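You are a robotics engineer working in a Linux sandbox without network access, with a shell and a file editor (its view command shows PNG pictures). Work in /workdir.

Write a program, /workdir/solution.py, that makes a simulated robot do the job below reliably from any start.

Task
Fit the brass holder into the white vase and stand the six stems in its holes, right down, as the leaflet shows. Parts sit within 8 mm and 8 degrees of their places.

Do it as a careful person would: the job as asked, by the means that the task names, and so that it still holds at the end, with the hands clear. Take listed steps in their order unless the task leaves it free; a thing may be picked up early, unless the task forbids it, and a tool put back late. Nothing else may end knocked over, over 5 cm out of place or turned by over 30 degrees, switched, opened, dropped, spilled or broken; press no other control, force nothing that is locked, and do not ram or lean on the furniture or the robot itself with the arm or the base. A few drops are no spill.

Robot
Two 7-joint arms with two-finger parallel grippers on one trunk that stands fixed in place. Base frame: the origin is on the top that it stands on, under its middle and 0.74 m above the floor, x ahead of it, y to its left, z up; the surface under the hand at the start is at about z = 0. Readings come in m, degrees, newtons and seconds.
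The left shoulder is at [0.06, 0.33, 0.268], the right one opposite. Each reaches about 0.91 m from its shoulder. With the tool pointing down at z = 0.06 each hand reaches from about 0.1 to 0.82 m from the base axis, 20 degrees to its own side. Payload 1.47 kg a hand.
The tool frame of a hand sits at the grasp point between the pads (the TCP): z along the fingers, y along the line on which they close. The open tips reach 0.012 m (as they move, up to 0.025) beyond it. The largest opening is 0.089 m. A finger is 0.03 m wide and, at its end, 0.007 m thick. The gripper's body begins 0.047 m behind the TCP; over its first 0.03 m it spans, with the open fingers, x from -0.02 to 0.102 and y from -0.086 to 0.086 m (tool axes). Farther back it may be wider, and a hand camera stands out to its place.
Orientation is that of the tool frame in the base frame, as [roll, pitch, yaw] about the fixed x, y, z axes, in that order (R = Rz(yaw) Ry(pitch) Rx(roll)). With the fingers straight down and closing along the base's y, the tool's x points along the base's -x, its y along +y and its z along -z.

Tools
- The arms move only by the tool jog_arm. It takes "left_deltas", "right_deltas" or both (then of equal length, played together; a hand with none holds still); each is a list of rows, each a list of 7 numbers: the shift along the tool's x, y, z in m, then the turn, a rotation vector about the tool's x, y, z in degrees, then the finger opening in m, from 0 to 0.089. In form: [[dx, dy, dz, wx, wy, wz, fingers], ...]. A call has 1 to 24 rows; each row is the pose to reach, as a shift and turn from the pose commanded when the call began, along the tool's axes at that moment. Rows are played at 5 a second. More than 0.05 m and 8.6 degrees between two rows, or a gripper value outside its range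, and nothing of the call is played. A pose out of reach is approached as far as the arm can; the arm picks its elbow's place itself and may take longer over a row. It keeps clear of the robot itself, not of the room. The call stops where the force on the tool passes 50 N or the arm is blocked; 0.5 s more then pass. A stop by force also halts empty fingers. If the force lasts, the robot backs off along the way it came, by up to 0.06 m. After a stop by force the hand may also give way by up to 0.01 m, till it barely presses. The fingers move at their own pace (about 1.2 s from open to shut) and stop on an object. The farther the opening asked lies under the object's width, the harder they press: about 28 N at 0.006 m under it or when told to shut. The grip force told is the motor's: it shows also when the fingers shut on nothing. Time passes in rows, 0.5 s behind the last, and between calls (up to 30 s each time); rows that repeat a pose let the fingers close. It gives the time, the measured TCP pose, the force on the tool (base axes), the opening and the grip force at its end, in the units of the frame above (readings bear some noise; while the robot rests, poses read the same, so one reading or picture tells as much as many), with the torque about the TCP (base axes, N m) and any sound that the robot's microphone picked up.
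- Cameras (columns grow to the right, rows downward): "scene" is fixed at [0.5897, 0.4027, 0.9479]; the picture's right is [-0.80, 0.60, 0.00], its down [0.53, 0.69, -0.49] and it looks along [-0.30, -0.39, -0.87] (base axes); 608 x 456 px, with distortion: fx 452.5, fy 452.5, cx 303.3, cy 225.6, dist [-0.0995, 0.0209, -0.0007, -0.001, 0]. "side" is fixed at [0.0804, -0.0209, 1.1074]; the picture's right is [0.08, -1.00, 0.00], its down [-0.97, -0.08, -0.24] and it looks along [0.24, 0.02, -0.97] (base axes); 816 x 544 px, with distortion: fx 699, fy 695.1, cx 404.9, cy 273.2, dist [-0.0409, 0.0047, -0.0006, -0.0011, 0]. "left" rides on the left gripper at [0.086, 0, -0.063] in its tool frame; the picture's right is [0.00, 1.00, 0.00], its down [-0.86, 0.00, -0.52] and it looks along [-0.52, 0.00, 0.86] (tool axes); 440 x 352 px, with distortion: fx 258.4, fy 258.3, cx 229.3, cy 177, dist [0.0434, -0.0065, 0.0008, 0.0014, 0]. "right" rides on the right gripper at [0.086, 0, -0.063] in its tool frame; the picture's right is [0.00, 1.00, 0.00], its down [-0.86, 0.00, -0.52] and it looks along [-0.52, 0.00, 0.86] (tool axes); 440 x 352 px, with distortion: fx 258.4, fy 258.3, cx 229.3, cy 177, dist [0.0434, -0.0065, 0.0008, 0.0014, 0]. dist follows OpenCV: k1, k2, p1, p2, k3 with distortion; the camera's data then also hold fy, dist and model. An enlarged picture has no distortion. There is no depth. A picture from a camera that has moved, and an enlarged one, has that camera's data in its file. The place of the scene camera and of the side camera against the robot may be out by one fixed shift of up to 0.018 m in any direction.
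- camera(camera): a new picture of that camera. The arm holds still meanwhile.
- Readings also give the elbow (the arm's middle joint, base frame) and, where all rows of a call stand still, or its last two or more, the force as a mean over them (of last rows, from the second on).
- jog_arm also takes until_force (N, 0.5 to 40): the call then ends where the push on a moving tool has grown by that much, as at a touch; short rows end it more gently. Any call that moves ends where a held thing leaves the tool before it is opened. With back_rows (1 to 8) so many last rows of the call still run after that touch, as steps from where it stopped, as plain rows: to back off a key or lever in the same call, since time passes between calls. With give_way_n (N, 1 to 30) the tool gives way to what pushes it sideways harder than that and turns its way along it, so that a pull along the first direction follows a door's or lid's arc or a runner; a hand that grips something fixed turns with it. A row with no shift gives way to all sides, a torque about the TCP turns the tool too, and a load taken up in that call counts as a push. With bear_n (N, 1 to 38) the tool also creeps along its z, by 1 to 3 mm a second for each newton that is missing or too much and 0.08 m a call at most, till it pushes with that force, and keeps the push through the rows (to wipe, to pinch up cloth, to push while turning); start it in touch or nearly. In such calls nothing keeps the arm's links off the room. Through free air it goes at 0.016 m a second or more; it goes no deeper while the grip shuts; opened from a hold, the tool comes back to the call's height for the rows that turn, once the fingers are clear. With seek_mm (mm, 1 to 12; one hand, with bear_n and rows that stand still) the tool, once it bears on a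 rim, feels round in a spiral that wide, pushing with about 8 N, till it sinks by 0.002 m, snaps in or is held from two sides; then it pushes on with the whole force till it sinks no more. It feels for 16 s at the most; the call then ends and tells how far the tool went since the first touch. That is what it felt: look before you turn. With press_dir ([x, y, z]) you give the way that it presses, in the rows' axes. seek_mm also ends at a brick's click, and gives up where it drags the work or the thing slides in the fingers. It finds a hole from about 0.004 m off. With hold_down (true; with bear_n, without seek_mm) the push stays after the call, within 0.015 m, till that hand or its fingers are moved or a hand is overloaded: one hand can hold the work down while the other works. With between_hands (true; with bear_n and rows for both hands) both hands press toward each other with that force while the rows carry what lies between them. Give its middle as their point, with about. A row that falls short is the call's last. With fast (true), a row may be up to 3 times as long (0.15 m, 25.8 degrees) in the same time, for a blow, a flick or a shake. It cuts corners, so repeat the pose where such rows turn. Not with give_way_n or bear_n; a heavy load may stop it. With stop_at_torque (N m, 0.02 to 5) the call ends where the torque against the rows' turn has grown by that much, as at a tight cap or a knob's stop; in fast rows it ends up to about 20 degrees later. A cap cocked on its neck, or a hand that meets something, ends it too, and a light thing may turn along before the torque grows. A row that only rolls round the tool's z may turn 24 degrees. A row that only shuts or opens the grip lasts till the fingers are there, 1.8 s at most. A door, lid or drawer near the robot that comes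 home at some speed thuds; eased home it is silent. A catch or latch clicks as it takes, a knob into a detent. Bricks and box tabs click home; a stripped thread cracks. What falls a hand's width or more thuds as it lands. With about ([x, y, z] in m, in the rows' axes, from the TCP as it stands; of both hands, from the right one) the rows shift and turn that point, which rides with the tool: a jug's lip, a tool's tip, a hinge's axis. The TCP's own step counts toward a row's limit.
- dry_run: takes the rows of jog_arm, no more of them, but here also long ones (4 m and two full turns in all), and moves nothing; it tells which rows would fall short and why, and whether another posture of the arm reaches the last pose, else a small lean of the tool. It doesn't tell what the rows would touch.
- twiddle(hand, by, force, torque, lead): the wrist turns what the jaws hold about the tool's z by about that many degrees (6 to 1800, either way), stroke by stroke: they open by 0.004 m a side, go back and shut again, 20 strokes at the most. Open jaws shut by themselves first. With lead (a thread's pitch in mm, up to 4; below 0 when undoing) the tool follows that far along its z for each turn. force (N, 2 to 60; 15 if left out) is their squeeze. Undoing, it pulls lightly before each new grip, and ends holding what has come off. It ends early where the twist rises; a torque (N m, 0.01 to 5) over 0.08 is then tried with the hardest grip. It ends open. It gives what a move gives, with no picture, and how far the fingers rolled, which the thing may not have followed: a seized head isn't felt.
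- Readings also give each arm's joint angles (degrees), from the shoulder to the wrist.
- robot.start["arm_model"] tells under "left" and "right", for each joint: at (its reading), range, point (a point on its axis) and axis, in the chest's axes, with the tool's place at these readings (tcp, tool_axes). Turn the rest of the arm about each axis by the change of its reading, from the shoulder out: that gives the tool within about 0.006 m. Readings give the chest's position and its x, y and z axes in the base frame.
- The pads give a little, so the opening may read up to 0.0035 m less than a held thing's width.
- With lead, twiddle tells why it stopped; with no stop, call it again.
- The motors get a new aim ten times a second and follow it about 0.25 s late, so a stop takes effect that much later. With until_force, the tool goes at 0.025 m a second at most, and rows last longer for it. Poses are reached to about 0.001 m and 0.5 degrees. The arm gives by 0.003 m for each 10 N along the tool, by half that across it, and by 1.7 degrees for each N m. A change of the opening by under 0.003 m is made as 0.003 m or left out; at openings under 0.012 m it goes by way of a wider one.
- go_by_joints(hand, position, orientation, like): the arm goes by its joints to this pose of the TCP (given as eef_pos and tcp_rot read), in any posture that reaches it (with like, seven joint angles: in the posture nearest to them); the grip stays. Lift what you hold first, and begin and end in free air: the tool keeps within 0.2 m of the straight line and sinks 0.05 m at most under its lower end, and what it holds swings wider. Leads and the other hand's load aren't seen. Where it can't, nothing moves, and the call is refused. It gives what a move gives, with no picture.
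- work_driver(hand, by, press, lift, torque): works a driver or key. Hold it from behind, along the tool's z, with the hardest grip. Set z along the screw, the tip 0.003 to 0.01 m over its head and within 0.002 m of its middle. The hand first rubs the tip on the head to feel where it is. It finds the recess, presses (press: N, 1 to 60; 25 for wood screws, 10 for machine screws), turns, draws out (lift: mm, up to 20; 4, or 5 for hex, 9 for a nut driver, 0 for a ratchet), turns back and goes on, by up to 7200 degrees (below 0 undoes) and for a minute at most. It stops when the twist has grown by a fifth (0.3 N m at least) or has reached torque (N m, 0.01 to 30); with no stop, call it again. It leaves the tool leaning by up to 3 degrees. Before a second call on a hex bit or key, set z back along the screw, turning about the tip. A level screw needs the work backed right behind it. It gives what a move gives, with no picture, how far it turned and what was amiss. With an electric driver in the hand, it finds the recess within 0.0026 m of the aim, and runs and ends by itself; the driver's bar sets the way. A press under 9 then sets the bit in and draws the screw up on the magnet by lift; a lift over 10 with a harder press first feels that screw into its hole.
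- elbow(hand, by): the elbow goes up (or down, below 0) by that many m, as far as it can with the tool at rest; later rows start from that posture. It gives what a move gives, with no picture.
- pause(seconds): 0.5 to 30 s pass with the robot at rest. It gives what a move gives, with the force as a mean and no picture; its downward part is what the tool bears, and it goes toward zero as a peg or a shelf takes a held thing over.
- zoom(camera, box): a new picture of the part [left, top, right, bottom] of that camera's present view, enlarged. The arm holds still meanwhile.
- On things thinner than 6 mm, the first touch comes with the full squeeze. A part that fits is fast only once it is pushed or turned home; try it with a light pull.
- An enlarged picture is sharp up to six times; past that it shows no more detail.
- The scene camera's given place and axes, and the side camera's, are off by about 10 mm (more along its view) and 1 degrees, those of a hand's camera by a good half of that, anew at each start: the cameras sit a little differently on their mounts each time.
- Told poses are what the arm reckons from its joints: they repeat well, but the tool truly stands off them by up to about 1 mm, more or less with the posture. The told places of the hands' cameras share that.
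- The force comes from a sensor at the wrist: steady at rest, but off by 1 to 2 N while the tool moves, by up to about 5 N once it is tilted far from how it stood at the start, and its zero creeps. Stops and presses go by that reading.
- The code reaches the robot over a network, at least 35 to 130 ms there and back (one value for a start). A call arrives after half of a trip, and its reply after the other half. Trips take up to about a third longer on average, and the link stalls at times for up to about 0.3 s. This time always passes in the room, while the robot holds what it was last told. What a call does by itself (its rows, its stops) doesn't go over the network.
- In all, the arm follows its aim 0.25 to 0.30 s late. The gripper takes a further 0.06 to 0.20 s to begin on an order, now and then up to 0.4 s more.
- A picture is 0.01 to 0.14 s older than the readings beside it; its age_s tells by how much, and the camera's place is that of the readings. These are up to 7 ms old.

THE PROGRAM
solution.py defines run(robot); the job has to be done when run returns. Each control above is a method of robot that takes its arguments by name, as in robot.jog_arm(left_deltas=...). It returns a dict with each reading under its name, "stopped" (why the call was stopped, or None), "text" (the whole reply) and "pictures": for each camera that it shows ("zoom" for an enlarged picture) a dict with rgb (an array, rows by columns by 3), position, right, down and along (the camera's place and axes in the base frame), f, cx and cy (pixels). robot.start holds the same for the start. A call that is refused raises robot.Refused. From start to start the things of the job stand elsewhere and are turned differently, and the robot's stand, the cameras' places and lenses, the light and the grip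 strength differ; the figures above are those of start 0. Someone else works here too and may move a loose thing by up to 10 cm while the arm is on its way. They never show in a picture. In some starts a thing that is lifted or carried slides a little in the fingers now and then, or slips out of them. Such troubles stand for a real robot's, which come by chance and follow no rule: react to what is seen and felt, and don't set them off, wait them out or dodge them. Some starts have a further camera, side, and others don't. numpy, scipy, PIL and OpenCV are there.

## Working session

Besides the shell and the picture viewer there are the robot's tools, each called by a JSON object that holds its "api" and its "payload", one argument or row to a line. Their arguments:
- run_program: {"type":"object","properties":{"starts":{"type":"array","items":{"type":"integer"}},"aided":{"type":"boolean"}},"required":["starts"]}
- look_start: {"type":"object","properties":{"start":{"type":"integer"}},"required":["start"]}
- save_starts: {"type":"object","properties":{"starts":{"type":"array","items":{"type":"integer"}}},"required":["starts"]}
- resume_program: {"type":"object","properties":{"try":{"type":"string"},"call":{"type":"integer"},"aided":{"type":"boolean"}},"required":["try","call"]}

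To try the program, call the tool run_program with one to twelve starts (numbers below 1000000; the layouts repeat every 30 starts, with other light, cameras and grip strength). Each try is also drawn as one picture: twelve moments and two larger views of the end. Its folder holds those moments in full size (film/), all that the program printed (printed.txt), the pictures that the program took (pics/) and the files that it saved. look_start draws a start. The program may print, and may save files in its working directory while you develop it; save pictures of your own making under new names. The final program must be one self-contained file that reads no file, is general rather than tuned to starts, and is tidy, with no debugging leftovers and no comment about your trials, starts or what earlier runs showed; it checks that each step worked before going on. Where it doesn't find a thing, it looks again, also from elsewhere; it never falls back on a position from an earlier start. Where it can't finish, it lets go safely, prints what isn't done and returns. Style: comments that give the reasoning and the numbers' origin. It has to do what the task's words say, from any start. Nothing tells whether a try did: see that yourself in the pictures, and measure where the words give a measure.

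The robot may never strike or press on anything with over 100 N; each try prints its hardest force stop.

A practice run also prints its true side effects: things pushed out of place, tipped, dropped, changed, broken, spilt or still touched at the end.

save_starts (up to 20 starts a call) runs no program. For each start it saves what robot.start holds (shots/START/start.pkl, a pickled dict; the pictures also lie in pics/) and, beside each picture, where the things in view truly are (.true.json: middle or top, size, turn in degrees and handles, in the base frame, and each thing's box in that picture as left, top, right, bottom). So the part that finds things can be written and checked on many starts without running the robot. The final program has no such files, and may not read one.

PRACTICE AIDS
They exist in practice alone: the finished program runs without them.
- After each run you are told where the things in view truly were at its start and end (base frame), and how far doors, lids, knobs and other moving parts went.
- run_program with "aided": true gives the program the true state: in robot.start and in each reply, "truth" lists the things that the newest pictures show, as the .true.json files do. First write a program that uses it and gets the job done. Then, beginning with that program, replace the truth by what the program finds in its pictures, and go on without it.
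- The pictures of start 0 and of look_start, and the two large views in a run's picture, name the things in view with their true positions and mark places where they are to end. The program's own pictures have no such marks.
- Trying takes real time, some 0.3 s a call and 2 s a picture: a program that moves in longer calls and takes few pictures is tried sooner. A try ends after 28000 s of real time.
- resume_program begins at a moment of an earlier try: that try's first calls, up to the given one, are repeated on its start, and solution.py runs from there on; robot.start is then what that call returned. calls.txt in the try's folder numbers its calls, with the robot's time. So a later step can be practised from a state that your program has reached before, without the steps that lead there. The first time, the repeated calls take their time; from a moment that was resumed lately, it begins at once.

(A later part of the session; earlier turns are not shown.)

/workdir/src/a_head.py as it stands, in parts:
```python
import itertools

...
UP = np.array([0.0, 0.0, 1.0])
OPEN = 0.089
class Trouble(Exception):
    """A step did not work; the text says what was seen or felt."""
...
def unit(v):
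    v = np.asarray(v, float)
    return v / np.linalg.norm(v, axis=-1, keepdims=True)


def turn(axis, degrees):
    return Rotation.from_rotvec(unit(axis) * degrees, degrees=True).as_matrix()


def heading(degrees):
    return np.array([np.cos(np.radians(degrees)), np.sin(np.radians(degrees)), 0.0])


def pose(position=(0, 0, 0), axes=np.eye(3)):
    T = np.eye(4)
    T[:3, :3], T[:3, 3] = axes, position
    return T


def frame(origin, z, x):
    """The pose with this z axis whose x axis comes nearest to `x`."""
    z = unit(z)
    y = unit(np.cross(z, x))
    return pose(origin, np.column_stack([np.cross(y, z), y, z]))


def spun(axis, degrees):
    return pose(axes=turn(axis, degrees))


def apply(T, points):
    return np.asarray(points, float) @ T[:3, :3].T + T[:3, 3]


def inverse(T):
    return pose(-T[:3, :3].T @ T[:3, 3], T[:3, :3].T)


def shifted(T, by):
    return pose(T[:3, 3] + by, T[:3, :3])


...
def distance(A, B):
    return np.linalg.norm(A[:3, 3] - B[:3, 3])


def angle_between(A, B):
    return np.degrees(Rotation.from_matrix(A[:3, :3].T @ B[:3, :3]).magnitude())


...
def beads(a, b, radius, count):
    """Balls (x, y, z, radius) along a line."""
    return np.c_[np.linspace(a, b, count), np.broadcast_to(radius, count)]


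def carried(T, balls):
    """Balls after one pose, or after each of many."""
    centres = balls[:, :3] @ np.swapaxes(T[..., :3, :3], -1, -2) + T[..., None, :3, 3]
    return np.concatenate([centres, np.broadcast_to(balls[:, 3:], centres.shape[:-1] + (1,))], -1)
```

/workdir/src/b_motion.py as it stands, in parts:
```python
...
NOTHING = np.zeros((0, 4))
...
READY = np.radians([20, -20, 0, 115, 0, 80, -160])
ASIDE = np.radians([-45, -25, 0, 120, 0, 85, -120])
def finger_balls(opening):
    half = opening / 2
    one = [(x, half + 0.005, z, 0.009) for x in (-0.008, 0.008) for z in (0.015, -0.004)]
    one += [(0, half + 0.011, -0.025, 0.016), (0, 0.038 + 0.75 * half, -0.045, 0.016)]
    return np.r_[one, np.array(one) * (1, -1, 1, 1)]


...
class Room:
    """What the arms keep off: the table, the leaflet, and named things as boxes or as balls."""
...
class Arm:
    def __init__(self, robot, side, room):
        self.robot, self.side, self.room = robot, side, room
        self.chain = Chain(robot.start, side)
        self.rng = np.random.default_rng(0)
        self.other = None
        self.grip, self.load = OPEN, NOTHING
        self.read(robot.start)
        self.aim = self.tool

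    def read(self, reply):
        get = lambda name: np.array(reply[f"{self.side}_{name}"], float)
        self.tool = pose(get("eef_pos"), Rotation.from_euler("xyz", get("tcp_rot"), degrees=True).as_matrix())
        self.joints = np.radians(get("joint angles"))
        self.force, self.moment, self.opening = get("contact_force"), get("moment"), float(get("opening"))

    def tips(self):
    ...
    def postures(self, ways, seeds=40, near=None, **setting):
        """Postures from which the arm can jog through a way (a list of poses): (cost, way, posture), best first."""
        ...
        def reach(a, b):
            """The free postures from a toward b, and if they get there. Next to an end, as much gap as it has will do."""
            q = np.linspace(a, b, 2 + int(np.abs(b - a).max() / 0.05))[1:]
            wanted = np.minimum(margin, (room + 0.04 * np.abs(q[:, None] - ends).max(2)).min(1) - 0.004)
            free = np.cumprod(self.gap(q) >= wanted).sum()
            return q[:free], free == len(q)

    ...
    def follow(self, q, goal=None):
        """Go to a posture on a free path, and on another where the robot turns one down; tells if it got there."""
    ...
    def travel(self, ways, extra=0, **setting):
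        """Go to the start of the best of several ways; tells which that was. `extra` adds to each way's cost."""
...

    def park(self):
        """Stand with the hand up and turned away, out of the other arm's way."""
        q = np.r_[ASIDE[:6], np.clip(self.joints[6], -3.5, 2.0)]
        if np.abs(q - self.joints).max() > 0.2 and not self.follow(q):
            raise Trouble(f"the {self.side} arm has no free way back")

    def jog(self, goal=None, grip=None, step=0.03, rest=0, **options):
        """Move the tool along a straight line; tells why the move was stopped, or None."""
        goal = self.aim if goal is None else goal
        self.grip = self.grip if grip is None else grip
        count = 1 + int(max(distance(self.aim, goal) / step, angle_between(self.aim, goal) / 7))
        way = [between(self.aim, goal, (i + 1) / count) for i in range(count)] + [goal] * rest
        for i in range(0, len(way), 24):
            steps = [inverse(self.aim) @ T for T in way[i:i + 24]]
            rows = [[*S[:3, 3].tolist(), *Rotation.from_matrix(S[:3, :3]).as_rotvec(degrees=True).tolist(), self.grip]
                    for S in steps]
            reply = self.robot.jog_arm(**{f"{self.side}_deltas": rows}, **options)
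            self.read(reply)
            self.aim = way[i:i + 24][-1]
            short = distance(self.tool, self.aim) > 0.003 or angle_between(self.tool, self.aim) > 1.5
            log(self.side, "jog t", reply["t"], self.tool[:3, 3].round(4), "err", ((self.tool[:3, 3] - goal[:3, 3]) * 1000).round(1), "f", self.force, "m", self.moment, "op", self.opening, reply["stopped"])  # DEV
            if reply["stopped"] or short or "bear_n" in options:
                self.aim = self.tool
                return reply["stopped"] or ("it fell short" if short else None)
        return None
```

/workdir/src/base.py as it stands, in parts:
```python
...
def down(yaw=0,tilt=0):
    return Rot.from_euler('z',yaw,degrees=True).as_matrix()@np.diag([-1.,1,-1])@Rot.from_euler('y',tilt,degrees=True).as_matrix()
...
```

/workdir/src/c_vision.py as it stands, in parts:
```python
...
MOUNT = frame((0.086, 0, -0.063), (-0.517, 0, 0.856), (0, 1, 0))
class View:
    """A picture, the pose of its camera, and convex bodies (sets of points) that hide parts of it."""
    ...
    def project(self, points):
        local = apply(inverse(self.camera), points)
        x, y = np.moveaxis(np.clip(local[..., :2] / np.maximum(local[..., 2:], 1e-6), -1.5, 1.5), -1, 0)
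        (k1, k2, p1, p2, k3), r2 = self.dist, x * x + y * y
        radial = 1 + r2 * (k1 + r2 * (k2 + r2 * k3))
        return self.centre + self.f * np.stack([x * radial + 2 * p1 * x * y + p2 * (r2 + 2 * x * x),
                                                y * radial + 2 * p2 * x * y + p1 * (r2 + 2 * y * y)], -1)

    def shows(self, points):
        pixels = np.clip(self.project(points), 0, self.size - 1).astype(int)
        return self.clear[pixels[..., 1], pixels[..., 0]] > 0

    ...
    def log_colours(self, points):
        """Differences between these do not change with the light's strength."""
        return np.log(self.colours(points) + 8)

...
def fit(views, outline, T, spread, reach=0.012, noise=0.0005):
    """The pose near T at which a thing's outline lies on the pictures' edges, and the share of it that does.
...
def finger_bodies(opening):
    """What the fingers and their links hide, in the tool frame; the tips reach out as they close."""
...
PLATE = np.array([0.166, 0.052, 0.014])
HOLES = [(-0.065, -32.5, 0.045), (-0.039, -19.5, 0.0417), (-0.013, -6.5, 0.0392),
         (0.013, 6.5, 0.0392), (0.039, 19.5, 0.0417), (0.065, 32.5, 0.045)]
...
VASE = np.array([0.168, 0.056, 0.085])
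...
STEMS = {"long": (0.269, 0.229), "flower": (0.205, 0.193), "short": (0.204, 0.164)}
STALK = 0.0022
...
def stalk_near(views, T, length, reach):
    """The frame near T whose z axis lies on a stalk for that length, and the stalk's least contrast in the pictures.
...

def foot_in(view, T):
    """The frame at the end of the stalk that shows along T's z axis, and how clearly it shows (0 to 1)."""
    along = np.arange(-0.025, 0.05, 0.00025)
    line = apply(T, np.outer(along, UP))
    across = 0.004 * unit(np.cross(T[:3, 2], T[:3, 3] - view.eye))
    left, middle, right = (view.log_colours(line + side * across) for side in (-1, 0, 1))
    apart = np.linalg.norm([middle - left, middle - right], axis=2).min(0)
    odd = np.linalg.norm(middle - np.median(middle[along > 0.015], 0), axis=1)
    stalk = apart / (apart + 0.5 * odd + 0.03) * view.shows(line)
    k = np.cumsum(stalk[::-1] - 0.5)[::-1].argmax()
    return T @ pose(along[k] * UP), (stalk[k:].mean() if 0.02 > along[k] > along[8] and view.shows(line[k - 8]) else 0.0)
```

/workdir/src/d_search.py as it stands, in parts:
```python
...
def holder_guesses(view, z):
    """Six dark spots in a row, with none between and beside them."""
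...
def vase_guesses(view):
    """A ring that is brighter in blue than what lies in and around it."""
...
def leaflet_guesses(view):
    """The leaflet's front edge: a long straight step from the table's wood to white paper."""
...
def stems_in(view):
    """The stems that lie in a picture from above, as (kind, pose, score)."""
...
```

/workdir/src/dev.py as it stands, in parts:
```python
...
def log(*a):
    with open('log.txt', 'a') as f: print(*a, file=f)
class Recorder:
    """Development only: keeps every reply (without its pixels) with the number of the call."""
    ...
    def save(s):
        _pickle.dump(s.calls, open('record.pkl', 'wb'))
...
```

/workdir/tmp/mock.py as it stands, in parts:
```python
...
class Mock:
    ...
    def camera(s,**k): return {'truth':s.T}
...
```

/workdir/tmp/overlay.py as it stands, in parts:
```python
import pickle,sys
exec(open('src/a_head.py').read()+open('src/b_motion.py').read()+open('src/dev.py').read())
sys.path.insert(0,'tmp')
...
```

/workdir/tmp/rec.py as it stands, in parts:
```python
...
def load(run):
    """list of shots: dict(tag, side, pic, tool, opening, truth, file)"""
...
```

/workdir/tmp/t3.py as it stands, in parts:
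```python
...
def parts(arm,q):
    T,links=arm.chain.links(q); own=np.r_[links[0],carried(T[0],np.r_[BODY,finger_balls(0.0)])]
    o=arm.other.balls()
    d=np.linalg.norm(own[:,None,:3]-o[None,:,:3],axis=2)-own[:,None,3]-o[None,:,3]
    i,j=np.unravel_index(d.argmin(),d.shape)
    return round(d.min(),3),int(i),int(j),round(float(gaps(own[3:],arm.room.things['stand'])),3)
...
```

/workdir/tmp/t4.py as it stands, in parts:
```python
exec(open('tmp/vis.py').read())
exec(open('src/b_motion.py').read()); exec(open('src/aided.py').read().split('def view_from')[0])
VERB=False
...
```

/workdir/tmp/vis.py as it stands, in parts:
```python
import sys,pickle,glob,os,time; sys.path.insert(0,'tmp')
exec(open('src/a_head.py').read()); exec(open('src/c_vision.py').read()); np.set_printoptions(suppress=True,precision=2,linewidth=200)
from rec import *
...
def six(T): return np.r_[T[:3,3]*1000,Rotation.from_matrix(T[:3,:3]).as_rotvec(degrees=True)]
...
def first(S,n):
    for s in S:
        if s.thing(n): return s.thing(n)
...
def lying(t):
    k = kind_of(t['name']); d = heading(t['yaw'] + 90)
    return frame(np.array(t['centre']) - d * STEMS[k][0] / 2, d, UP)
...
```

```bash
cd /workdir; export OMP_NUM_THREADS=1 OPENBLAS_NUM_THREADS=1
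cat runs/01[01]*/log.txt runs/01[01]*/printed.txt 2>/dev/null | grep -h "^INHAND lifted" | awk '{print $3, $NF}' | sort | uniq -c; cat runs/01[01]*/log.txt runs/01[01]*/printed.txt 2>/dev/null | grep -h "^MOUNT" | awk '{print $3,$4}' | sort | sed -n '1,4p;$p' | tr '\n' ';'; echo; cat runs/01[01]*/log.txt runs/01[01]*/printed.txt 2>/dev/null | grep -h "^MOUNT" | awk '{print $4}' | sort | head -3
cat > tmp/t12.py <<'E'
exec(open('tmp/vis.py').read())
import json
def fixed(p): return View(p,pose(p['position'],np.column_stack([p['right'],p['down'],p['along']])))
for n in range(30):
    st=pickle.load(open(f'shots/{n}/start.pkl','rb')); tr=[]
    for f in glob.glob(f'shots/{n}/pics/*.true.json'):
        j=json.load(open(f)); tr+=j if isinstance(j,list) else j['things']
    lf=[t for t in tr if 'leaflet' in t['name']][0]; ax=heading(lf['yaw']+90); L=frame(np.array([*lf['centre'][:2],0])-0.0965*ax,UP,ax)
    o=[]
    for name,p in st['pictures'].items():
        g=leaflet_guesses(fixed(p))
        if g: e=six(inverse(L)@g[0][0]); o.append(f'{name[:2]} {g[0][1]:.2f} {e[0]:.0f} {e[5]:.0f}')
    print(n,' | '.join(o))
E
python tmp/t12.py; cat tmp/mock.py
```

```text
      6 flower 0.0043
     20 flower 0.0044
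      6 flower 0.0045
      7 long 0.0043
     21 long 0.0044
      6 long 0.0045
      6 short 0.0043
     20 short 0.0044
      6 short 0.0045
0.93 0.98;0.98 0.98;0.98 0.99;0.98 0.99;1.0 1.0;
0.98
0.98
0.98
0 sc 0.98 -11 -0 | ri 0.98 -2 1 | le 1.00 1 1 | si 0.87 -3 -0
1 sc 0.91 87 16 | ri 0.82 9 -1 | le 0.89 5 0 | si 0.83 -348 -7
2 sc 0.99 -0 -1 | ri 0.81 6 -1 | le 0.88 6 2 | si 0.97 6 1
3 sc 0.94 17 -1 | ri 1.00 2 0 | le 0.99 0 -1 | si 1.00 23 0
4 sc 1.00 -28 -1 | ri 1.00 4 -1 | le 1.00 12 1 | si 0.94 -8 1
5 sc 0.97 7 0 | ri 1.00 7 -1 | le 0.95 3 0 | si 1.00 -15 -1
6 sc 0.63 -6 -3 | ri 1.00 6 0 | le 1.00 9 0 | si 0.88 -6 1
7 sc 1.00 -8 1 | ri 1.00 -2 -1 | le 1.00 2 -1 | si 1.00 -6 -1
8 sc 0.97 -18 -1 | ri 0.87 -7 -2 | le 0.77 3 1 | si 0.99 -19 1
9 sc 0.93 -11 0 | ri 0.76 7 0 | le 0.84 -0 0 | si 0.83 -12 1
10 sc 1.00 2 0 | ri 1.00 -1 0 | le 0.82 -0 1 | si 0.98 -6 -1
11 sc 1.00 -20 1 | ri 1.00 -2 0 | le 0.91 1 1 | si 1.00 16 0
12 sc 0.77 0 0 | ri 0.75 10 -2 | le 0.73 8 -2 | si 0.90 -7 0
13 sc 0.98 -34 0 | ri 1.00 9 1 | le 1.00 8 1 | si 0.98 32 0
14 sc 1.00 -2 1 | ri 1.00 -6 -2 | le 0.94 11 0 | si 0.99 -1 -1
15 sc 1.00 33 1 | ri 1.00 5 1 | le 0.55 17 -2 | si 1.00 23 0
16 sc 1.00 -7 1 | ri 1.00 -0 0 | le 1.00 -1 2 | si 1.00 20 0
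17 sc 1.00 -28 1 | ri 1.00 -2 1 | le 1.00 4 0 | si 1.00 -6 1
18 sc 1.00 -18 -1 | ri 1.00 -2 -1 | le 1.00 -0 -1 | si 1.00 -20 -1
19 sc 1.00 11 0 | ri 1.00 1 0 | le 1.00 -5 0 | si 1.00 -6 1
20 sc 0.99 -11 0 | ri 1.00 6 1 | le 1.00 -4 0 | si 1.00 24 -1
21 sc 1.00 11 0 | ri 1.00 10 0 | le 1.00 -6 1 | si 0.96 -4 -2
22 sc 0.95 -1 2 | ri 1.00 -1 0 | le 0.76 6 0 | si 1.00 7 0
23 sc 1.00 -1 0 | ri 1.00 4 -1 | le 1.00 -3 -1 | si 0.97 -15 2
24 sc 0.97 -22 -1 | ri 0.78 3 0 | le 0.77 3 0 | si 0.81 -15 -2
25 sc 1.00 -14 -1 | ri 1.00 2 -1 | le 0.92 6 0 | si 1.00 24 -1
26 sc 0.98 -9 -1 | ri 1.00 4 1 | le 1.00 -1 2 | si 0.89 -5 -3
27 sc 0.96 -4 -2 | ri 0.80 -4 1 | le 0.97 2 1 | si 1.00 -6 -1
28 sc 0.97 -41 0 | ri 1.00 5 -2 | le 1.00 5 0 | si 1.00 -5 0
29 sc 0.82 10 3 | ri 0.74 -2 0 | le 0.80 -2 1 | si 0.77 -10 0
import pickle,sys,time
src=''.join(open(f'src/{n}.py').read() for n in ['a_head','b_motion','dev','aided']); exec(src)
sys.path.insert(0,'tmp')
from summ import truth as TR
class Mock:
    class Refused(Exception): pass
    def __init__(s,i):
        s.start=pickle.load(open(f'shots/{i}/start.pkl','rb')); s.start['truth']=s.T=TR(i)
        s.c={k:Chain(s.start,k) for k in ['left','right']}; s.q={k:s.c[k].at.copy() for k in s.c}; s.n=0; s.tag=None
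    def rep(s):
        r={'t':0,'stopped':None,'text':'','truth':s.T}
        for k in s.c:
            T=s.c[k].forward(s.q[k])[0][0]
            r.update({k+'_eef_pos':T[:3,3],k+'_tcp_rot':Rotation.from_matrix(T[:3,:3]).as_euler('xyz',degrees=True),k+'_joint angles':np.degrees(s.q[k]),k+'_contact_force':[0,0,0],k+'_moment':[0,0,0],k+'_opening':0.05})
        return r
    def camera(s,**k): return {'truth':s.T}
    zoom=camera
    def go_by_joints(s,hand,position,orientation,like): s.q[hand]=np.radians(like); s.n+=1; return s.rep()
    def jog_arm(s,left_deltas=None,right_deltas=None,**kw):
        k='left' if left_deltas else 'right'; T=s.c[k].forward(s.q[k])[0][0]
        rows=left_deltas or right_deltas
        if 'until_force' in kw: rows=rows[:-2]
        for r in rows:
            g=T@pose(r[:3],Rotation.from_rotvec(r[3:6],degrees=True).as_matrix())
            for _ in range(4): s.q[k]=s.q[k]+s.c[k].toward(s.q[k],g)[0][0]
        if rows[-1][6]==0 and g[2,3]<0.06:
            s.T.remove(min([t for t in s.T if kind_of(t['name'])],key=lambda t:np.linalg.norm((np.array(t['centre'])-g[:3,3])[:2]*[0.3,1])))
        return s.rep()
_tr=Arm.travel
def tr(self,ways,extra=0,**k):
    try: return _tr(self,ways,extra,**k)
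    except Trouble:
        print('here',np.degrees(self.joints).round(),why(self,self.joints))
        for j,w in enumerate(ways):
            o=[]
            for P in w:
                q,ok=self.chain.solve(READY+self.rng.normal(0,1,(200,7)),P); q=q[ok]
                if len(q): g=self.gap(q,**k); b=q[g.argmax()]; o.append((np.degrees(b).round().astype(int).tolist(),why(self,b,**k)[0]))
                else: o.append(None)
            print(j,min([x for x in o if x],key=lambda x:x[1][0]) if all(o) else o)
        raise
Arm.travel=tr
for i in map(int,sys.argv[1:]):
    out=[]; costs=[]
    def log(*a):
        if len(a)>1 and isinstance(a[1],str) and a[1]=='travel choice': out.append(f'{a[0][0]}{a[4]:.0f}')
        if a[0]=='SIDE': out.append(f'[{a[1]}]')
        if a[0]=='costs': costs.append(str(a[1:]).replace('np.float64','').replace("'",''))
    t=time.time(); m=Mock(i)
    try: job(m); e='ok'
    except Trouble as x: e=str(x); print('\n'.join(costs))
    print(i,e,m.n,round(time.time()-t),' '.join(out[5:]),flush=True)
```

```bash
cd /workdir; export OMP_NUM_THREADS=1 OPENBLAS_NUM_THREADS=1
python - <<'E'
b=open('src/b_motion.py').read()
b=b.replace('''        self.grip, self.load = OPEN, NOTHING
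        self.read(robot.start)
''','''        self.grip, self.load, self.width = OPEN, NOTHING, 0.0
        self.read(robot.start)
''')
b=b.replace('''        self.force, self.moment, self.opening = get("contact_force"), get("moment"), float(get("opening"))
''','''        self.opening = float(get("opening"))
        if len(self.load) and self.opening < self.width - 0.002:
            self.load, self.aim = NOTHING, self.tool
            raise Trouble(f"what the {self.side} hand held has slipped out")
''')
b=b.replace('''"f", self.force, "m", self.moment,''','''"f", reply[self.side + "_contact_force"], "m", reply[self.side + "_moment"],''')
open('src/b_motion.py','w').write(b)
c=open('src/c_vision.py').read()
i=c.index("def foot_in")
c=c[:i]+'''def foot_in(view, T, reach):
    """T moved along its z axis to where the stalk that lies on it ends, or None if no end shows within reach."""
    along = np.arange(-reach - 0.003, reach + 0.03, 0.00025)
    line = apply(T, np.outer(along, UP))
    across = 0.004 * unit(np.cross(T[:3, 2], T[:3, 3] - view.eye))
    left, middle, right = (view.log_colours(line + side * across) for side in (-1, 0, 1))
    # On the stalk the colour stands out from both sides and is like that farther up.
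    apart = np.linalg.norm([middle - left, middle - right], axis=2).min(0)
    odd = np.linalg.norm(middle - np.median(middle[along > reach], 0), axis=1)
    stalk = apart / (apart + 0.5 * odd + 0.03) * view.shows(line)
    k = np.cumsum(stalk[::-1] - 0.5)[::-1].argmax()
    STATS[:] = along[k], stalk[k:].mean()  # DEV
    return T @ pose(along[k] * UP) if abs(along[k]) < reach and view.shows(line[k - 8]) else None


'''
open('src/c_vision.py','w').write(c)
d=open('src/dev.py').read()
if 'STATS' not in d: d+="STATS = []\ndef six(T): return np.r_[T[:3, 3] * 1000, Rotation.from_matrix(T[:3, :3]).as_rotvec(degrees=True)].round(1)\n"
open('src/dev.py','w').write(d)
E
cat > src/e_job.py <<'E'


# ------------------------------------------------------------------- hands

class Hand(Arm):
    """An arm with its camera, and the pose in the tool frame of what it holds."""

    def __init__(self, robot, side, room):
        super().__init__(robot, side, room)
        self.lens = robot.start["pictures"][side]
        self.mount, self.calibrated = MOUNT, False
        self.held = self.origin = None

    def picture(self, at=None, times=1):
        """The whole picture, or a part about a place, enlarged."""
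        if at is None:
            return self.robot.camera(camera=self.side)["pictures"][self.side]
        whole = View(self.lens, self.tool @ self.mount)
        half = whole.size / 2 / times
        middle = np.clip(whole.project(at), half, whole.size - half)
        box = np.rint(np.r_[middle - half, middle + half]).astype(int).tolist()
        return self.robot.zoom(camera=self.side, box=box)["pictures"]["zoom"]

    def view(self, picture):
        return View(picture, self.tool @ self.mount, [apply(self.tool, body) for body in finger_bodies(self.opening)])

    def look(self, at=None, times=1):
        return self.view(self.picture(at, times))

    def calibrate(self):
        """The camera sits some 6 mm off its told place; the open fingers in its picture show where it truly is."""
        self.robot.tag = "finger_open"  # DEV
        T, _ = fit([View(self.picture(), MOUNT)], finger_outline, np.eye(4), [0.006] * 3 + [0.008] * 3, 0.02)
        self.mount = inverse(T) @ MOUNT
        views = [View(self.picture(apply(self.tool, (0, y, -0.003)), 3), MOUNT) for y in (-0.045, 0.045)]
        T, support = fit(views, finger_outline, T, [0.002] * 3 + [0.01] * 3, 0.004, 0.0001)
        self.calibrated = support > 0.7
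        self.mount = inverse(T) @ MOUNT if self.calibrated else MOUNT
        log("MOUNT", self.side, support, six(T))  # DEV

    def move(self, goal=None, **options):
        """Jog through free air."""
        why = self.jog(goal, **options)
        if why:
            raise Trouble(f"the {self.side} hand was stopped: {why}")

    def rise(self, height):
        self.move(shifted(self.aim, height * UP))

    def take(self, T, balls, width):
        """Close the fingers on the thing at T and lift it."""
        self.jog(grip=0.0)
        self.grip = self.opening
        if abs(self.opening - width) > 0.002:
            found = self.opening
            self.release(width + 0.015)
            self.rise(0.08)
            raise Trouble(f"the {self.side} fingers closed to {found:.4f} m, not to {width} m")
        self.origin, self.held, self.width, self.grip = T, inverse(self.tool) @ T, self.opening, 0.0
        self.load = carried(self.held, balls)

    def release(self, opening):
        self.load = NOTHING
        self.jog(grip=opening)

    def carry(self, T, **options):
        """Jog what is held to a pose."""
        return self.jog(T @ inverse(self.held), **options)

    def put_back(self):
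        """Set what is held down where it was taken."""
        goal = self.origin @ inverse(self.held)
        self.travel([[shifted(goal, 0.09 * UP), shifted(goal, 0.015 * UP)]], close=(), tips=finger_balls(self.width))
        self.jog(shifted(goal, 0.015 * UP), until_force=4)
        self.jog(shifted(goal, -0.003 * UP), step=0.004, until_force=4)
        self.release(self.width + 0.015)
        self.rise(0.08)


# ------------------------------------------------------------------- plans

DOWN = np.diag([-1.0, 1.0, -1.0])
PLUG = np.array([0.148, 0.037, 0.032])
SEATED = VASE[2] + PLATE[2]
HOLDER_BALLS = np.concatenate([beads((-0.068, y, z), (0.068, y, z), 0.02, 6) for y in (-0.011, 0.011) for z in (-0.01, -0.031)])
# The holes of each kind, in the leaflet's order.
PAIRS = {"long": (2, 3), "flower": (1, 4), "short": (0, 5)}
# Where the hand may stand round a hole, in degrees from its outer side; across the row it is clearest of the others.
SIDES = [90, -90, 105, -105, 75, -75, 60, -60, 45, -45, 30, -30, 15, -15, 0]


def level(T, z):
    return frame((*T[:2, 3], z), UP, T[:3, 0])


def back(tool, by):
    return tool @ pose((0, 0, -by))


def holder_grasps(H):
    """From above, across the plate; the fingertips reach 0.004 m past its underside, which leaves room for a slide."""
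    return [H @ pose((0, 0, 0.003), turn(UP, yaw) @ DOWN) for yaw in (0, 180)]


def holder_ways(H):
    """Two places to look from, then down to the grasp."""
    return [[g @ pose((0, side, -0.11)), back(g, 0.11), g] for g in holder_grasps(H) for side in (0.06, -0.06)]


def vase_ways(V):
    """Two places from which the camera sees the vase past the held holder, then down into it."""
    return [[g @ pose((0.015, side, -0.09)), g @ pose((0.015, -side, -0.09)), back(g, 0.05), back(g, 0.005)]
            for g in holder_grasps(level(V, SEATED)) for side in (0.1, -0.1)]


def stem_balls(kind):
    length = STEMS[kind][0]
    if kind == "flower":
        return np.r_[beads(0.003 * UP, (length - 0.03) * UP, 0.004, 14), [(0, 0, length - 0.012, 0.012)]]
    return np.r_[beads(0.003 * UP, (length - 0.09) * UP, 0.004, 11),
                 beads((length - 0.072) * UP, (length - 0.012) * UP, 0.019, 4)]


def stem_grasp(lean):
    """The tool in a stem's frame. It grips 0.088 m from the foot, over the deepest bore and under the
    lowest leaves, and leans toward the foot so that the camera sees the foot and clears the vase."""
    c, s = np.cos(np.radians(lean)), np.sin(np.radians(lean))
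    return back(frame(0.088 * UP, (-c, 0, -s), (s, 0, -c)), 0.012)


def pick_ways(S, grasp):
    """Two places to look from, down to the grasp and up; straight from above is preferred to a little from the side."""
    ways, extra = [], []
    for roll, side in itertools.product((0, 15, -15), (0.035, -0.035)):
        g = S @ spun(UP, roll) @ grasp
        looks = [shifted(g, 0.08 * UP + S[:3, :3] @ (0, y, 0.04)) for y in (side, -side)]
        ways.append(looks + [shifted(g, 0.05 * UP), g, shifted(g, 0.09 * UP)])
        extra.append(0.1 * abs(roll))
    return ways, extra


def hole_pose(H, k, side=90):
    """The frame of a stem whose foot is at a hole's mouth, with its x axis toward that side."""
    x, tilt, _ = HOLES[k]
    return H @ pose((x, 0, 0), turn((0, 1, 0), tilt)) @ spun(UP, side + (180 if x < 0 else 0))


def standing_balls(H, k, kind):
    return carried(back(hole_pose(H, k), HOLES[k][2]), stem_balls(kind))


def place_ways(H, k, grasp):
    """A place to look from, over the hole, into it, and away."""
    ways = []
    for side in SIDES:
        over, home = (hole_pose(H, k, side) @ pose(z * UP) @ grasp for z in (0.012, -HOLES[k][2]))
        ways.append([over @ pose((0.018, 0, -0.052)), over, home, back(home, 0.06)])
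    return ways, [0.012 * abs(abs(side) - 90) for side in SIDES]


def cheapest(hand, ways, extra=0, **setting):
    """The cost of the hand's best way, with the other arm out of the way."""
    extra = np.zeros(len(ways)) + extra
    return min((cost + extra[way] for cost, way, _ in hand.postures(ways, near=READY, other=ASIDE, **setting)), default=99)


# --------------------------------------------------------------------- job

# Places from which the hands' cameras, looking down, cover the table within reach.
SPOTS = np.array([(0.35, 0.1, 0.42), (0.35, 0.3, 0.42), (0.37, -0.12, 0.42), (0.35, -0.33, 0.42), (0.34, -0.53, 0.42)])


class Stem:
    def __init__(self, kind, T):
        self.kind, self.pose = kind, T

    def head(self):
        return apply(self.pose, STEMS[self.kind][1] * UP)


class Job:
    def __init__(self, robot):
        self.robot, self.room = robot, Room()
        self.left, self.right = self.hands = [Hand(robot, side, self.room) for side in ("left", "right")]
        self.left.other, self.right.other = self.right, self.left
        self.holder = self.vase = None
        self.seated = False
        self.lying, self.standing = [], {}
        self.failures = collections.Counter()

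    # What is where

    def furnish(self):
        """Tell the arms' planner where things are."""
        room = self.room
        room.things = {"stand": room.things["stand"]}
        room.things.update({stem: carried(stem.pose, stem_balls(stem.kind)) for stem in self.lying})
        room.things.update({k: standing_balls(self.holder, k, kind) for k, kind in self.standing.items()})
        if self.seated:
            self.vase = level(self.holder, VASE[2])
        elif self.holder is not None:
            room.things["holder"] = carried(self.holder, HOLDER_BALLS)
        if self.vase is not None:
            room.boxes["vase"] = level(self.vase, SEATED / 2), (*VASE[:2], SEATED)

    def on_table(self, point):
        """The leaflet's drawings of the parts are not the parts."""
        return self.room.leaflet is None or apply(inverse(self.room.leaflet), point)[0] < 0.01

    def find_leaflet(self, views):
        found = [(score, T) for view in views for T, score in leaflet_guesses(view) if score > 0.5]
        if found:
            self.room.leaflet = max(found, key=lambda f: f[0])[1]

    def find_holder(self, views):
        """It may stand on the table or a board, in the vase, or on the vase's rim."""
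        found = []
        for view, z in itertools.product(views, (0.052, SEATED, 0.125)):
            for T, score in holder_guesses(view, z):
                if score > 0.8 and self.on_table(T[:3, 3]):
                    T, support = fit([view], holder_outline, T, [0.004, 0.004, 0.006, 0.06, 0.08, 0.04])
                    found += [(score + support, T)] * (support > 0.65)
        return max(found, key=lambda f: f[0], default=(0, None))[1]

    def find_vase(self, views):
        found = []
        for view in views:
            for T, score in vase_guesses(view):
                if score > 1.1 and self.on_table(T[:3, 3]):
                    T, support = fit([view], vase_outline, T, [0.004, 0.004, 0.001, 0.002, 0.002, 0.04])
                    found += [(score, level(T, VASE[2]))] * (support > 0.8)
        return max(found, key=lambda f: f[0], default=(0, None))[1]

    def find_stems(self, views):
        """A picture taken from straight above a stem places it best."""
        seen = [(score - np.linalg.norm(Stem(kind, T).head()[:2] - view.eye[:2]), Stem(kind, T))
                for view in views for kind, T, score in stems_in(view)]
        stems = []
        for _, stem in sorted(seen, key=lambda s: -s[0]):
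            kinds = [other.kind for other in stems] + list(self.standing.values())
            if (self.on_table(stem.head()) and kinds.count(stem.kind) < 2
                    and all(np.linalg.norm(stem.head() - other.head()) > 0.03 for other in stems)):
                stems.append(stem)
        return stems

    def note_holder(self, H):
        self.seated = abs(H[2, 3] - SEATED) < 0.003 and H[2, 2] > np.cos(np.radians(2.5))
        self.holder = level(H, SEATED) if self.seated else H
        self.furnish()

    def survey(self):
        """Look down on the table from several places, and from more of them while something is missing."""
        views = []
        for shift in ((0, 0, 0), (0.08, 0.09, 0.02), (-0.06, -0.09, 0.04)):
            for spot in SPOTS + shift:
                hand = self.left if spot[1] > 0 else self.right
                yaws = np.array([0, 25, -25, 60, -60])
                try:
                    self.use(hand, OPEN)
                    hand.travel([[frame(spot, -UP, heading(90 + yaw)) @ inverse(MOUNT)] for yaw in yaws], 0.025 * abs(yaws))
                except Trouble:
                    continue
                if not hand.calibrated:
                    hand.calibrate()
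                self.robot.tag = "survey"  # DEV
                views.append(hand.look())
            self.find_leaflet(views)
            self.lying = self.find_stems(views)
            holder, vase = self.find_holder(views), self.find_vase(views)
            log("SURVEY", None if holder is None else six(holder), None if vase is None else six(vase), [(s.kind, six(s.pose)[:3]) for s in self.lying])  # DEV
            if holder is not None:
                self.vase = vase if vase is not None else level(holder, VASE[2]) if holder[2, 3] > VASE[2] else None
                self.note_holder(holder)
                if self.vase is not None and len(self.lying) + len(self.standing) == 6:
                    break
        if holder is None or self.vase is None:
            raise Trouble("the holder or the vase was not found")

    def use(self, hand, opening):
        """Clear the way for a hand and set its fingers."""
        hand.other.park()
        if abs(hand.opening - opening) > 0.003:
            hand.jog(grip=opening)

    # The holder

    def take_holder(self):
        costs = [cheapest(hand, holder_ways(self.holder), close=("holder", "vase"), tips=finger_balls(0.068))
                 + cheapest(hand, vase_ways(self.vase), close=("holder", "vase"), tips=finger_balls(PLATE[1]))
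                 for hand in self.hands]
        hand = self.hands[np.argmin(costs)]
        self.use(hand, 0.068)
        ways = holder_ways(self.holder)
        way = ways[hand.travel(ways, close=("holder", "vase"))]
        self.robot.tag = "holder_look"  # DEV
        views = [hand.look()]
        hand.move(way[1], rest=1)
        views.append(hand.look())
        H, support = fit(views, holder_outline, self.holder, [0.004] * 3 + [0.06, 0.08, 0.04])
        log("HFIT", support, six(inverse(self.holder) @ H))  # DEV
        if support < 0.6:
            raise Trouble("the holder is not where it was")
        grasp = H @ inverse(self.holder) @ way[2]
        hand.move(back(grasp, 0.04))
        if hand.jog(grasp, step=0.01, until_force=6):
            hand.rise(0.08)
            raise Trouble("the fingers met something beside the holder")
        hand.take(H, HOLDER_BALLS, PLATE[1])
        self.holder = None
        self.furnish()
        hand.rise(0.1)
        return hand

    def see_held_holder(self, hand):
        """It may slide or tip between the pads; returns the picture."""
        self.robot.tag = "holder_held"  # DEV
        view = hand.look()
        H, support = fit([view], holder_outline, hand.tool @ hand.held, [0.005, 0.001, 0.005, 0.04, 0.1, 0.02])
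        log("HELD", round(support, 2), six(inverse(hand.tool @ hand.held) @ H))  # DEV
        if support < 0.6:
            hand.jog()
            raise Trouble("the holder does not show between the fingers")
        hand.held = inverse(hand.tool) @ H
        hand.load = carried(hand.held, HOLDER_BALLS)
        return view

    def lower_holder(self, hand):
        """One try at putting the plug into the vase; tells if it went in.

        The plug has under a millimetre of play. So it goes in tilted, one corner first and well clear of the
        walls, nudges the vase into line with that corner, and only then comes level and goes down."""
        seat = level(self.vase, SEATED)
        seat = min(seat, seat @ spun(UP, 180), key=lambda T: angle_between(T, hand.tool @ hand.held))
        # The corner's edge 0.005 m over the plug's bottom is kept level with the rim; the other corners are 0.003 m over it.
        corner = np.array([PLUG[0] / 2, PLUG[1] / 2, 0.005 - PLATE[2] - PLUG[2]])
        tilt = turn((0, 1, 0), 3.2) @ turn((1, 0, 0), -12)

        def at(aside, height, axes):
            return seat @ pose((*(corner[:2] + aside), height - PLATE[2]), axes) @ pose(-corner)

        hand.move(at(-0.003, 0.02, tilt) @ inverse(hand.held), rest=1)
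        self.see_held_holder(hand)
        for T in at(-0.003, 0, tilt), at(0.002, 0, tilt), at(0.0025, 0, np.eye(3)):
            if hand.carry(T, step=0.003, until_force=6):
                return False
        # The fingertips, 0.021 m past the TCP, stop short of the rim; the last few millimetres the holder slides by itself.
        goal = shifted(at(0.002, 0, np.eye(3)) @ inverse(hand.held), -(PLUG[2] - 0.003) * UP)
        goal[2, 3] = max(goal[2, 3], VASE[2] + 0.022)
        hand.jog(goal, step=0.004, until_force=8)
        self.see_held_holder(hand)
        H = hand.tool @ hand.held
        log("SEAT", six(inverse(seat) @ H))  # DEV
        return H[2, 3] < SEATED + 0.012 and H[2, 2] > np.cos(np.radians(3))

    def fit_holder(self):
        hand = self.take_holder()
        for _ in range(3):
            self.see_held_holder(hand)
            ways = vase_ways(self.vase)
            way = ways[hand.travel(ways, close=("vase",))]
            views = [self.see_held_holder(hand)]
            hand.move(way[1], rest=1)
            views.append(self.see_held_holder(hand))
            V, support = fit(views, vase_outline, self.vase, [0.004, 0.004, 0.001, 0.002, 0.002, 0.04])
            log("VFIT", round(support, 2), six(inverse(self.vase) @ V))  # DEV
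            if support < 0.6:
                raise Trouble("the vase is not where it was")
            self.vase = level(V, VASE[2])
            self.furnish()
            hand.move(way[2])
            if self.lower_holder(hand):
                break
            hand.jog(shifted(hand.aim, 0.07 * UP))
        else:
            raise Trouble("the holder does not go into the vase")
        H = level(hand.tool @ hand.held, SEATED)
        hand.release(0.072)
        hand.rise(0.1)
        self.robot.tag = "holder_seated"  # DEV
        H, support = fit([hand.look()], holder_outline, H, [0.002, 0.002, 0.004, 0.02, 0.03, 0.02])
        log("SEATED", round(support, 2), six(H))  # DEV
        self.note_holder(H)
        if support < 0.6 or not self.seated:
            self.seated = False
            raise Trouble("the holder does not sit right down")

    # The stems

    def choose(self, kind):
        """The hand, stem, hole and lean to go on with, so that the other stem of the kind gets a good way too."""
        stems = [stem for stem in self.lying if stem.kind == kind]
        holes = [k for k in PAIRS[kind] if k not in self.standing]
        options = []
        for lean in (40, 30, 45):
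            grasp = stem_grasp(lean)
            tips = np.r_[finger_balls(0.02), carried(inverse(grasp), stem_balls(kind))]
            for hand in self.hands:
                picks = [cheapest(hand, *pick_ways(stem.pose, grasp), close=(stem,), tips=finger_balls(0.03)) for stem in stems]
                for k in holes if min(picks) < 99 else ():
                    # Reckon with the other hole of the pair being filled first.
                    self.room.things[5 - k] = standing_balls(self.holder, 5 - k, kind)
                    place = cheapest(hand, *place_ways(self.holder, k, grasp), close=("vase",), tips=tips)
                    self.furnish()
                    options += [(pick + place + 0.15 * abs(lean - 40) + 3 * self.failures[hand, k, lean], hand, stem, k, lean)
                                for stem, pick in zip(stems, picks)]
            plans = [plan for plan in itertools.combinations(options, len(stems))
                     if len({step[2] for step in plan}) == len({step[3] for step in plan}) == len(stems)]
            best = min(plans, key=lambda plan: sum(step[0] for step in plan), default=())
            if best and max(step[0] for step in best) < 11:
                break
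        log("PLAN", kind, [(round(s[0], 1), s[1].side, s[3], s[4]) for s in best])  # DEV
        if not options:
            raise Trouble(f"no hand reaches the {kind} stem")
        return min(best or options, key=lambda step: step[0] + 2 * (not step[1].other.parked()))[1:]

    def take_stem(self, hand, stem, grasp):
        self.use(hand, 0.03)
        for _ in range(3):
            ways, extra = pick_ways(stem.pose, grasp)
            way = ways[hand.travel(ways, extra, close=(stem,))]
            middle = apply(stem.pose, 0.035 * UP)
            self.robot.tag = "stem_look"  # DEV
            views = [hand.look(middle, 1.5)]
            hand.move(way[1], rest=1)
            views.append(hand.look(middle, 1.5))
            S, contrast = stalk_near(views, stem.pose @ pose(0.03 * UP), 0.07, 0.022)
            log("STALK", np.round(STATS, 2))  # DEV
            S = foot_in(views[1], back(S, 0.03), 0.04)
            if S is None or contrast < 0.08:
                raise Trouble(f"the {stem.kind} stem is not where it was")
            S, _ = stalk_near(views, S, 0.1, 0.003)
            log("STEM", stem.kind, np.round(STATS, 2), six(inverse(stem.pose) @ S), "z", S[2, 3].round(4), "pitch", np.degrees(S[2, 2]).round(2), S[:3, 3].round(4), S[:3, 2].round(4))  # DEV
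            goal = frame(S[:3, 3], S[:3, 2], UP) @ inverse(stem.pose) @ way[3]
            stem.pose = frame(S[:3, 3], S[:3, 2], UP)
            self.furnish()
            if distance(goal, way[3]) < 0.012:
                break
        hand.move(shifted(goal, 0.05 * UP))
        hand.move(shifted(goal, 0.025 * UP))
        if hand.jog(goal, step=0.005, rest=1, until_force=3):
            # A stem off its rests is taken with the fingers' corners; they come forward by 0.002 m as they close.
            hand.rise(0.003)
        hand.take(stem.pose, stem_balls(stem.kind), 2 * STALK)
        # The pads have centred the stalk between them.
        hand.held = frame(hand.held[:3, 3] * (1, 0, 1), hand.held[:3, 2] * (1, 0, 1), -UP)
        self.lying.remove(stem)
        self.furnish()
        hand.rise(0.09)

    def see_seated_holder(self, view, spread):
        H, support = fit([view], holder_outline, self.holder, [spread, spread, 0.001, 0.004, 0.004, 7 * spread], 3 * spread)
        log("HOLE", round(support, 2), six(inverse(self.holder) @ H))  # DEV
        if support < 0.5:
            raise Trouble("the vase is not where it was")
        self.holder = level(H, SEATED)
        self.furnish()
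        return H

    def stand_stem(self, hand, kind, k):
        depth = HOLES[k][2]
        ways, extra = place_ways(self.holder, k, inverse(hand.held))
        side = SIDES[hand.travel(ways, extra, close=("vase",))]
        self.robot.tag = "hole_look"  # DEV
        log("SIDE", side)  # DEV
        H = self.see_seated_holder(hand.look(), 0.004)
        for sunk in (0.001, 0, 0.0025, -0.001, 0.001):
            hole = hole_pose(H, k, side)
            hand.move(hole @ pose(0.012 * UP) @ inverse(hand.held), rest=1)
            self.robot.tag = "hole_pre"  # DEV
            view = hand.look(apply(hole, 0.012 * UP), 2)
            H = self.see_seated_holder(view, 0.0015)
            hole = hole_pose(H, k, side)
            S, contrast = stalk_near([view], hand.tool @ hand.held @ pose(0.008 * UP), 0.035, 0.004)
            log("INHAND", np.round(STATS, 2), six(inverse(hand.tool @ hand.held) @ back(S, 0.008)))  # DEV
            S = foot_in(view, back(S, 0.008), 0.011)
            log("FOOT", np.round(STATS, 4))  # DEV
            if S is not None and contrast > 0.08:
                hand.held = shifted(hand.held, apply(inverse(hand.tool), S[:3, 3]) - hand.held[:3, 3])
            hand.carry(hole @ pose(0.005 * UP))
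            hand.carry(back(hole, depth + 0.005), step=0.004, until_force=7)
            foot = apply(inverse(hole), (hand.tool @ hand.held)[:3, 3])
            log("DEPTH", kind, k, ((foot + depth * UP) * 1000).round(1))  # DEV
            if -foot[2] > depth - 0.004:
                break
            if -foot[2] < 0.015:
                # The camera only gives the line on which the foot lies; where that meets the plate, it has touched.
                eye, end = (hand.tool @ hand.mount)[:3, 3], (hand.tool @ hand.held)[:3, 3]
                along = np.clip((H[2, 3] - sunk - end[2]) / min(unit(end - eye)[2], -0.2), -0.01, 0.01)
                hand.held = shifted(hand.held, along * unit(hand.held[:3, 3] - hand.mount[:3, 3]))
            hand.jog(shifted(hand.aim, (0.012 - foot[2]) * hole[:3, 2]))
        else:
            hand.jog(back(hand.aim, 0.05))
            raise Trouble(f"the {kind} stem does not go down into its hole")
        hand.release(0.02)
        self.standing[k] = kind
        self.furnish()
        hand.move(back(hand.aim, 0.06))
        self.robot.tag = "hole_out"  # DEV
        _, contrast = stalk_near([hand.look(apply(hole, 0.02 * UP), 2)], hole @ pose(0.003 * UP), 0.035, 0.005)
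        log("STANDS", np.round(STATS, 2))  # DEV
        if contrast < 0.05:
            del self.standing[k]
            raise Trouble(f"the {kind} stem did not stay in its hole")

    # The whole

    def proceed(self):
        self.survey()
        if not self.seated:
            self.fit_holder()
        for kind in PAIRS:
            while any(stem.kind == kind for stem in self.lying):
                hand, stem, k, lean = self.choose(kind)
                self.failures[hand, k, lean] += 1
                self.take_stem(hand, stem, stem_grasp(lean))
                self.stand_stem(hand, kind, k)

    def work(self):
        """After a trouble, what is held is set down, and the job goes on from a new look at the table."""
        for hand in self.hands:
            hand.calibrate()
        self.find_leaflet([hand.view(hand.lens) for hand in self.hands])
        for _ in range(8):
            try:
                self.empty_hands()
                self.proceed()
                break
            except Trouble as trouble:
                print(f"Trouble: {trouble}.")
                log("TROUBLE", trouble)  # DEV
        for step in [self.empty_hands] + [hand.park for hand in self.hands]:
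            try:
                step()
            except Trouble as trouble:
                print(f"Trouble: {trouble}.")

    def empty_hands(self):
        for hand in self.hands:
            if len(hand.load):
                hand.put_back()

    def undone(self):
        return ["the holder is not in the vase"] * (not self.seated) + [
            f"hole {k + 1} has no {kind} stem" for kind, holes in PAIRS.items() for k in holes if k not in self.standing]


def run(robot):
    robot = Recorder(robot)  # DEV
    job = Job(robot)
    try:  # DEV
        job.work()
    finally:  # DEV
        robot.save()  # DEV
    undone = job.undone()
    print("Not done: " + "; ".join(undone) + "." if undone else "The holder is in the vase and the six stems stand in it.")
E
python - <<'E'
b=open('/workdir/src/b_motion.py').read()
old=b[b.index("    def park(self):"):b.index("    def jog(self")]
new='''    def parked(self):
        return np.abs(self.joints - ASIDE)[:6].max() < 0.2

    def park(self):
        """Stand with the hand up and turned away, out of the other arm's way."""
        if not self.parked() and not self.follow(np.r_[ASIDE[:6], np.clip(self.joints[6], -3.5, 2.0)]):
            raise Trouble(f"the {self.side} arm has no free way back")

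'''
open('/workdir/src/b_motion.py','w').write(b.replace(old,new))
a=open('/workdir/src/a_head.py').read().replace("import itertools","import collections\nimport itertools"); open('/workdir/src/a_head.py','w').write(a)
d=open('/workdir/src/dev.py').read()
open('/workdir/src/dev.py','w').write(d)
E
cat > build.sh <<'E'
#!/bin/bash
# build.sh dev [extra files] | final
cd /workdir
if [ "$1" = dev ]; then shift; cat src/a_head.py src/b_motion.py src/c_vision.py src/d_search.py src/dev.py src/e_job.py "$@" > solution.py
else python tmp/final.py; fi
python -m py_compile solution.py && wc -l solution.py
E
chmod +x build.sh; ./build.sh dev
```

```text
1345 solution.py
```

{"api": "run_program", "payload": {
  "starts": [76,79],
  "aided": true
}}

```text
start 76: the program ran to its end; ended at 267 s after 190 calls; force stops 0; side effects: none; picture: runs/014_start76/film.png
truly, at the start (base frame, m): white vase middle [0.362, -0.097, 0.043], turned -2.0 degrees; brass stem holder middle [0.337, -0.576, 0.03], turned 46.0 degrees; yellow drumstick flower middle [0.306, 0.265, 0.036], turned -81.0 degrees; long eucalyptus sprig middle [0.348, 0.206, 0.036], turned -81.0 degrees; short eucalyptus sprig middle [0.328, 0.122, 0.036], turned -81.0 degrees; yellow drumstick flower middle [0.338, 0.058, 0.036], turned -81.0 degrees; long eucalyptus sprig middle [0.354, -0.323, 0.036], turned -84.0 degrees; short eucalyptus sprig middle [0.331, -0.411, 0.036], turned -84.0 degrees; vase parts board middle [0.354, 0.171, 0.02], turned -81.0 degrees; vase leaflet middle [0.644, -0.084, 0.133], turned -89.0 degrees; vase fittings board middle [0.365, -0.422, 0.02], turned -84.0 degrees
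truly, at the end (base frame, m): white vase middle [0.361, -0.097, 0.043], turned -2.0 degrees; brass stem holder middle [0.362, -0.097, 0.076], turned 179.0 degrees; yellow drumstick flower middle [0.301, -0.096, 0.156], turned 167.0 degrees; long eucalyptus sprig middle [0.39, -0.093, 0.193], turned 167.0 degrees; short eucalyptus sprig middle [0.458, -0.098, 0.147], turned 160.0 degrees; yellow drumstick flower middle [0.423, -0.098, 0.156], turned 143.0 degrees; long eucalyptus sprig middle [0.334, -0.094, 0.193], turned -179.0 degrees; short eucalyptus sprig middle [0.266, -0.095, 0.147], turned 160.0 degrees; vase fittings board middle [0.365, -0.422, 0.02], turned -84.0 degrees
The holder is in the vase and the six stems stand in it.

start 79: the program ran to its end; ended at 272 s after 204 calls; force stops 0; side effects: none; picture: runs/014_start79/film.png
truly, at the start (base frame, m): white vase middle [0.318, -0.196, 0.043], turned 167.0 degrees; brass stem holder middle [0.356, -0.606, 0.031], turned 134.0 degrees; yellow drumstick flower middle [0.27, 0.221, 0.036], turned -82.0 degrees; long eucalyptus sprig middle [0.311, 0.161, 0.036], turned -82.0 degrees; short eucalyptus sprig middle [0.289, 0.077, 0.036], turned -82.0 degrees; yellow drumstick flower middle [0.299, 0.013, 0.036], turned -82.0 degrees; long eucalyptus sprig middle [0.363, -0.357, 0.036], turned -99.0 degrees; short eucalyptus sprig middle [0.317, -0.436, 0.036], turned -99.0 degrees; vase parts board middle [0.316, 0.126, 0.02], turned -82.0 degrees; vase fittings board middle [0.347, -0.456, 0.02], turned -99.0 degrees; vase leaflet middle [0.65, -0.16, 0.133], turned -89.0 degrees
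truly, at the end (base frame, m): white vase middle [0.318, -0.196, 0.043], turned 167.0 degrees; brass stem holder middle [0.318, -0.195, 0.076], turned 167.0 degrees; yellow drumstick flower middle [0.377, -0.208, 0.156], turned 154.0 degrees; long eucalyptus sprig middle [0.345, -0.202, 0.193], turned 154.0 degrees; short eucalyptus sprig middle [0.411, -0.217, 0.147], turned 169.0 degrees; yellow drumstick flower middle [0.258, -0.179, 0.156], turned 177.0 degrees; long eucalyptus sprig middle [0.291, -0.189, 0.193], turned 159.0 degrees; short eucalyptus sprig middle [0.223, -0.172, 0.149], turned -179.0 degrees; vase fittings board middle [0.347, -0.456, 0.02], turned -99.0 degrees
The holder is in the vase and the six stems stand in it.
```

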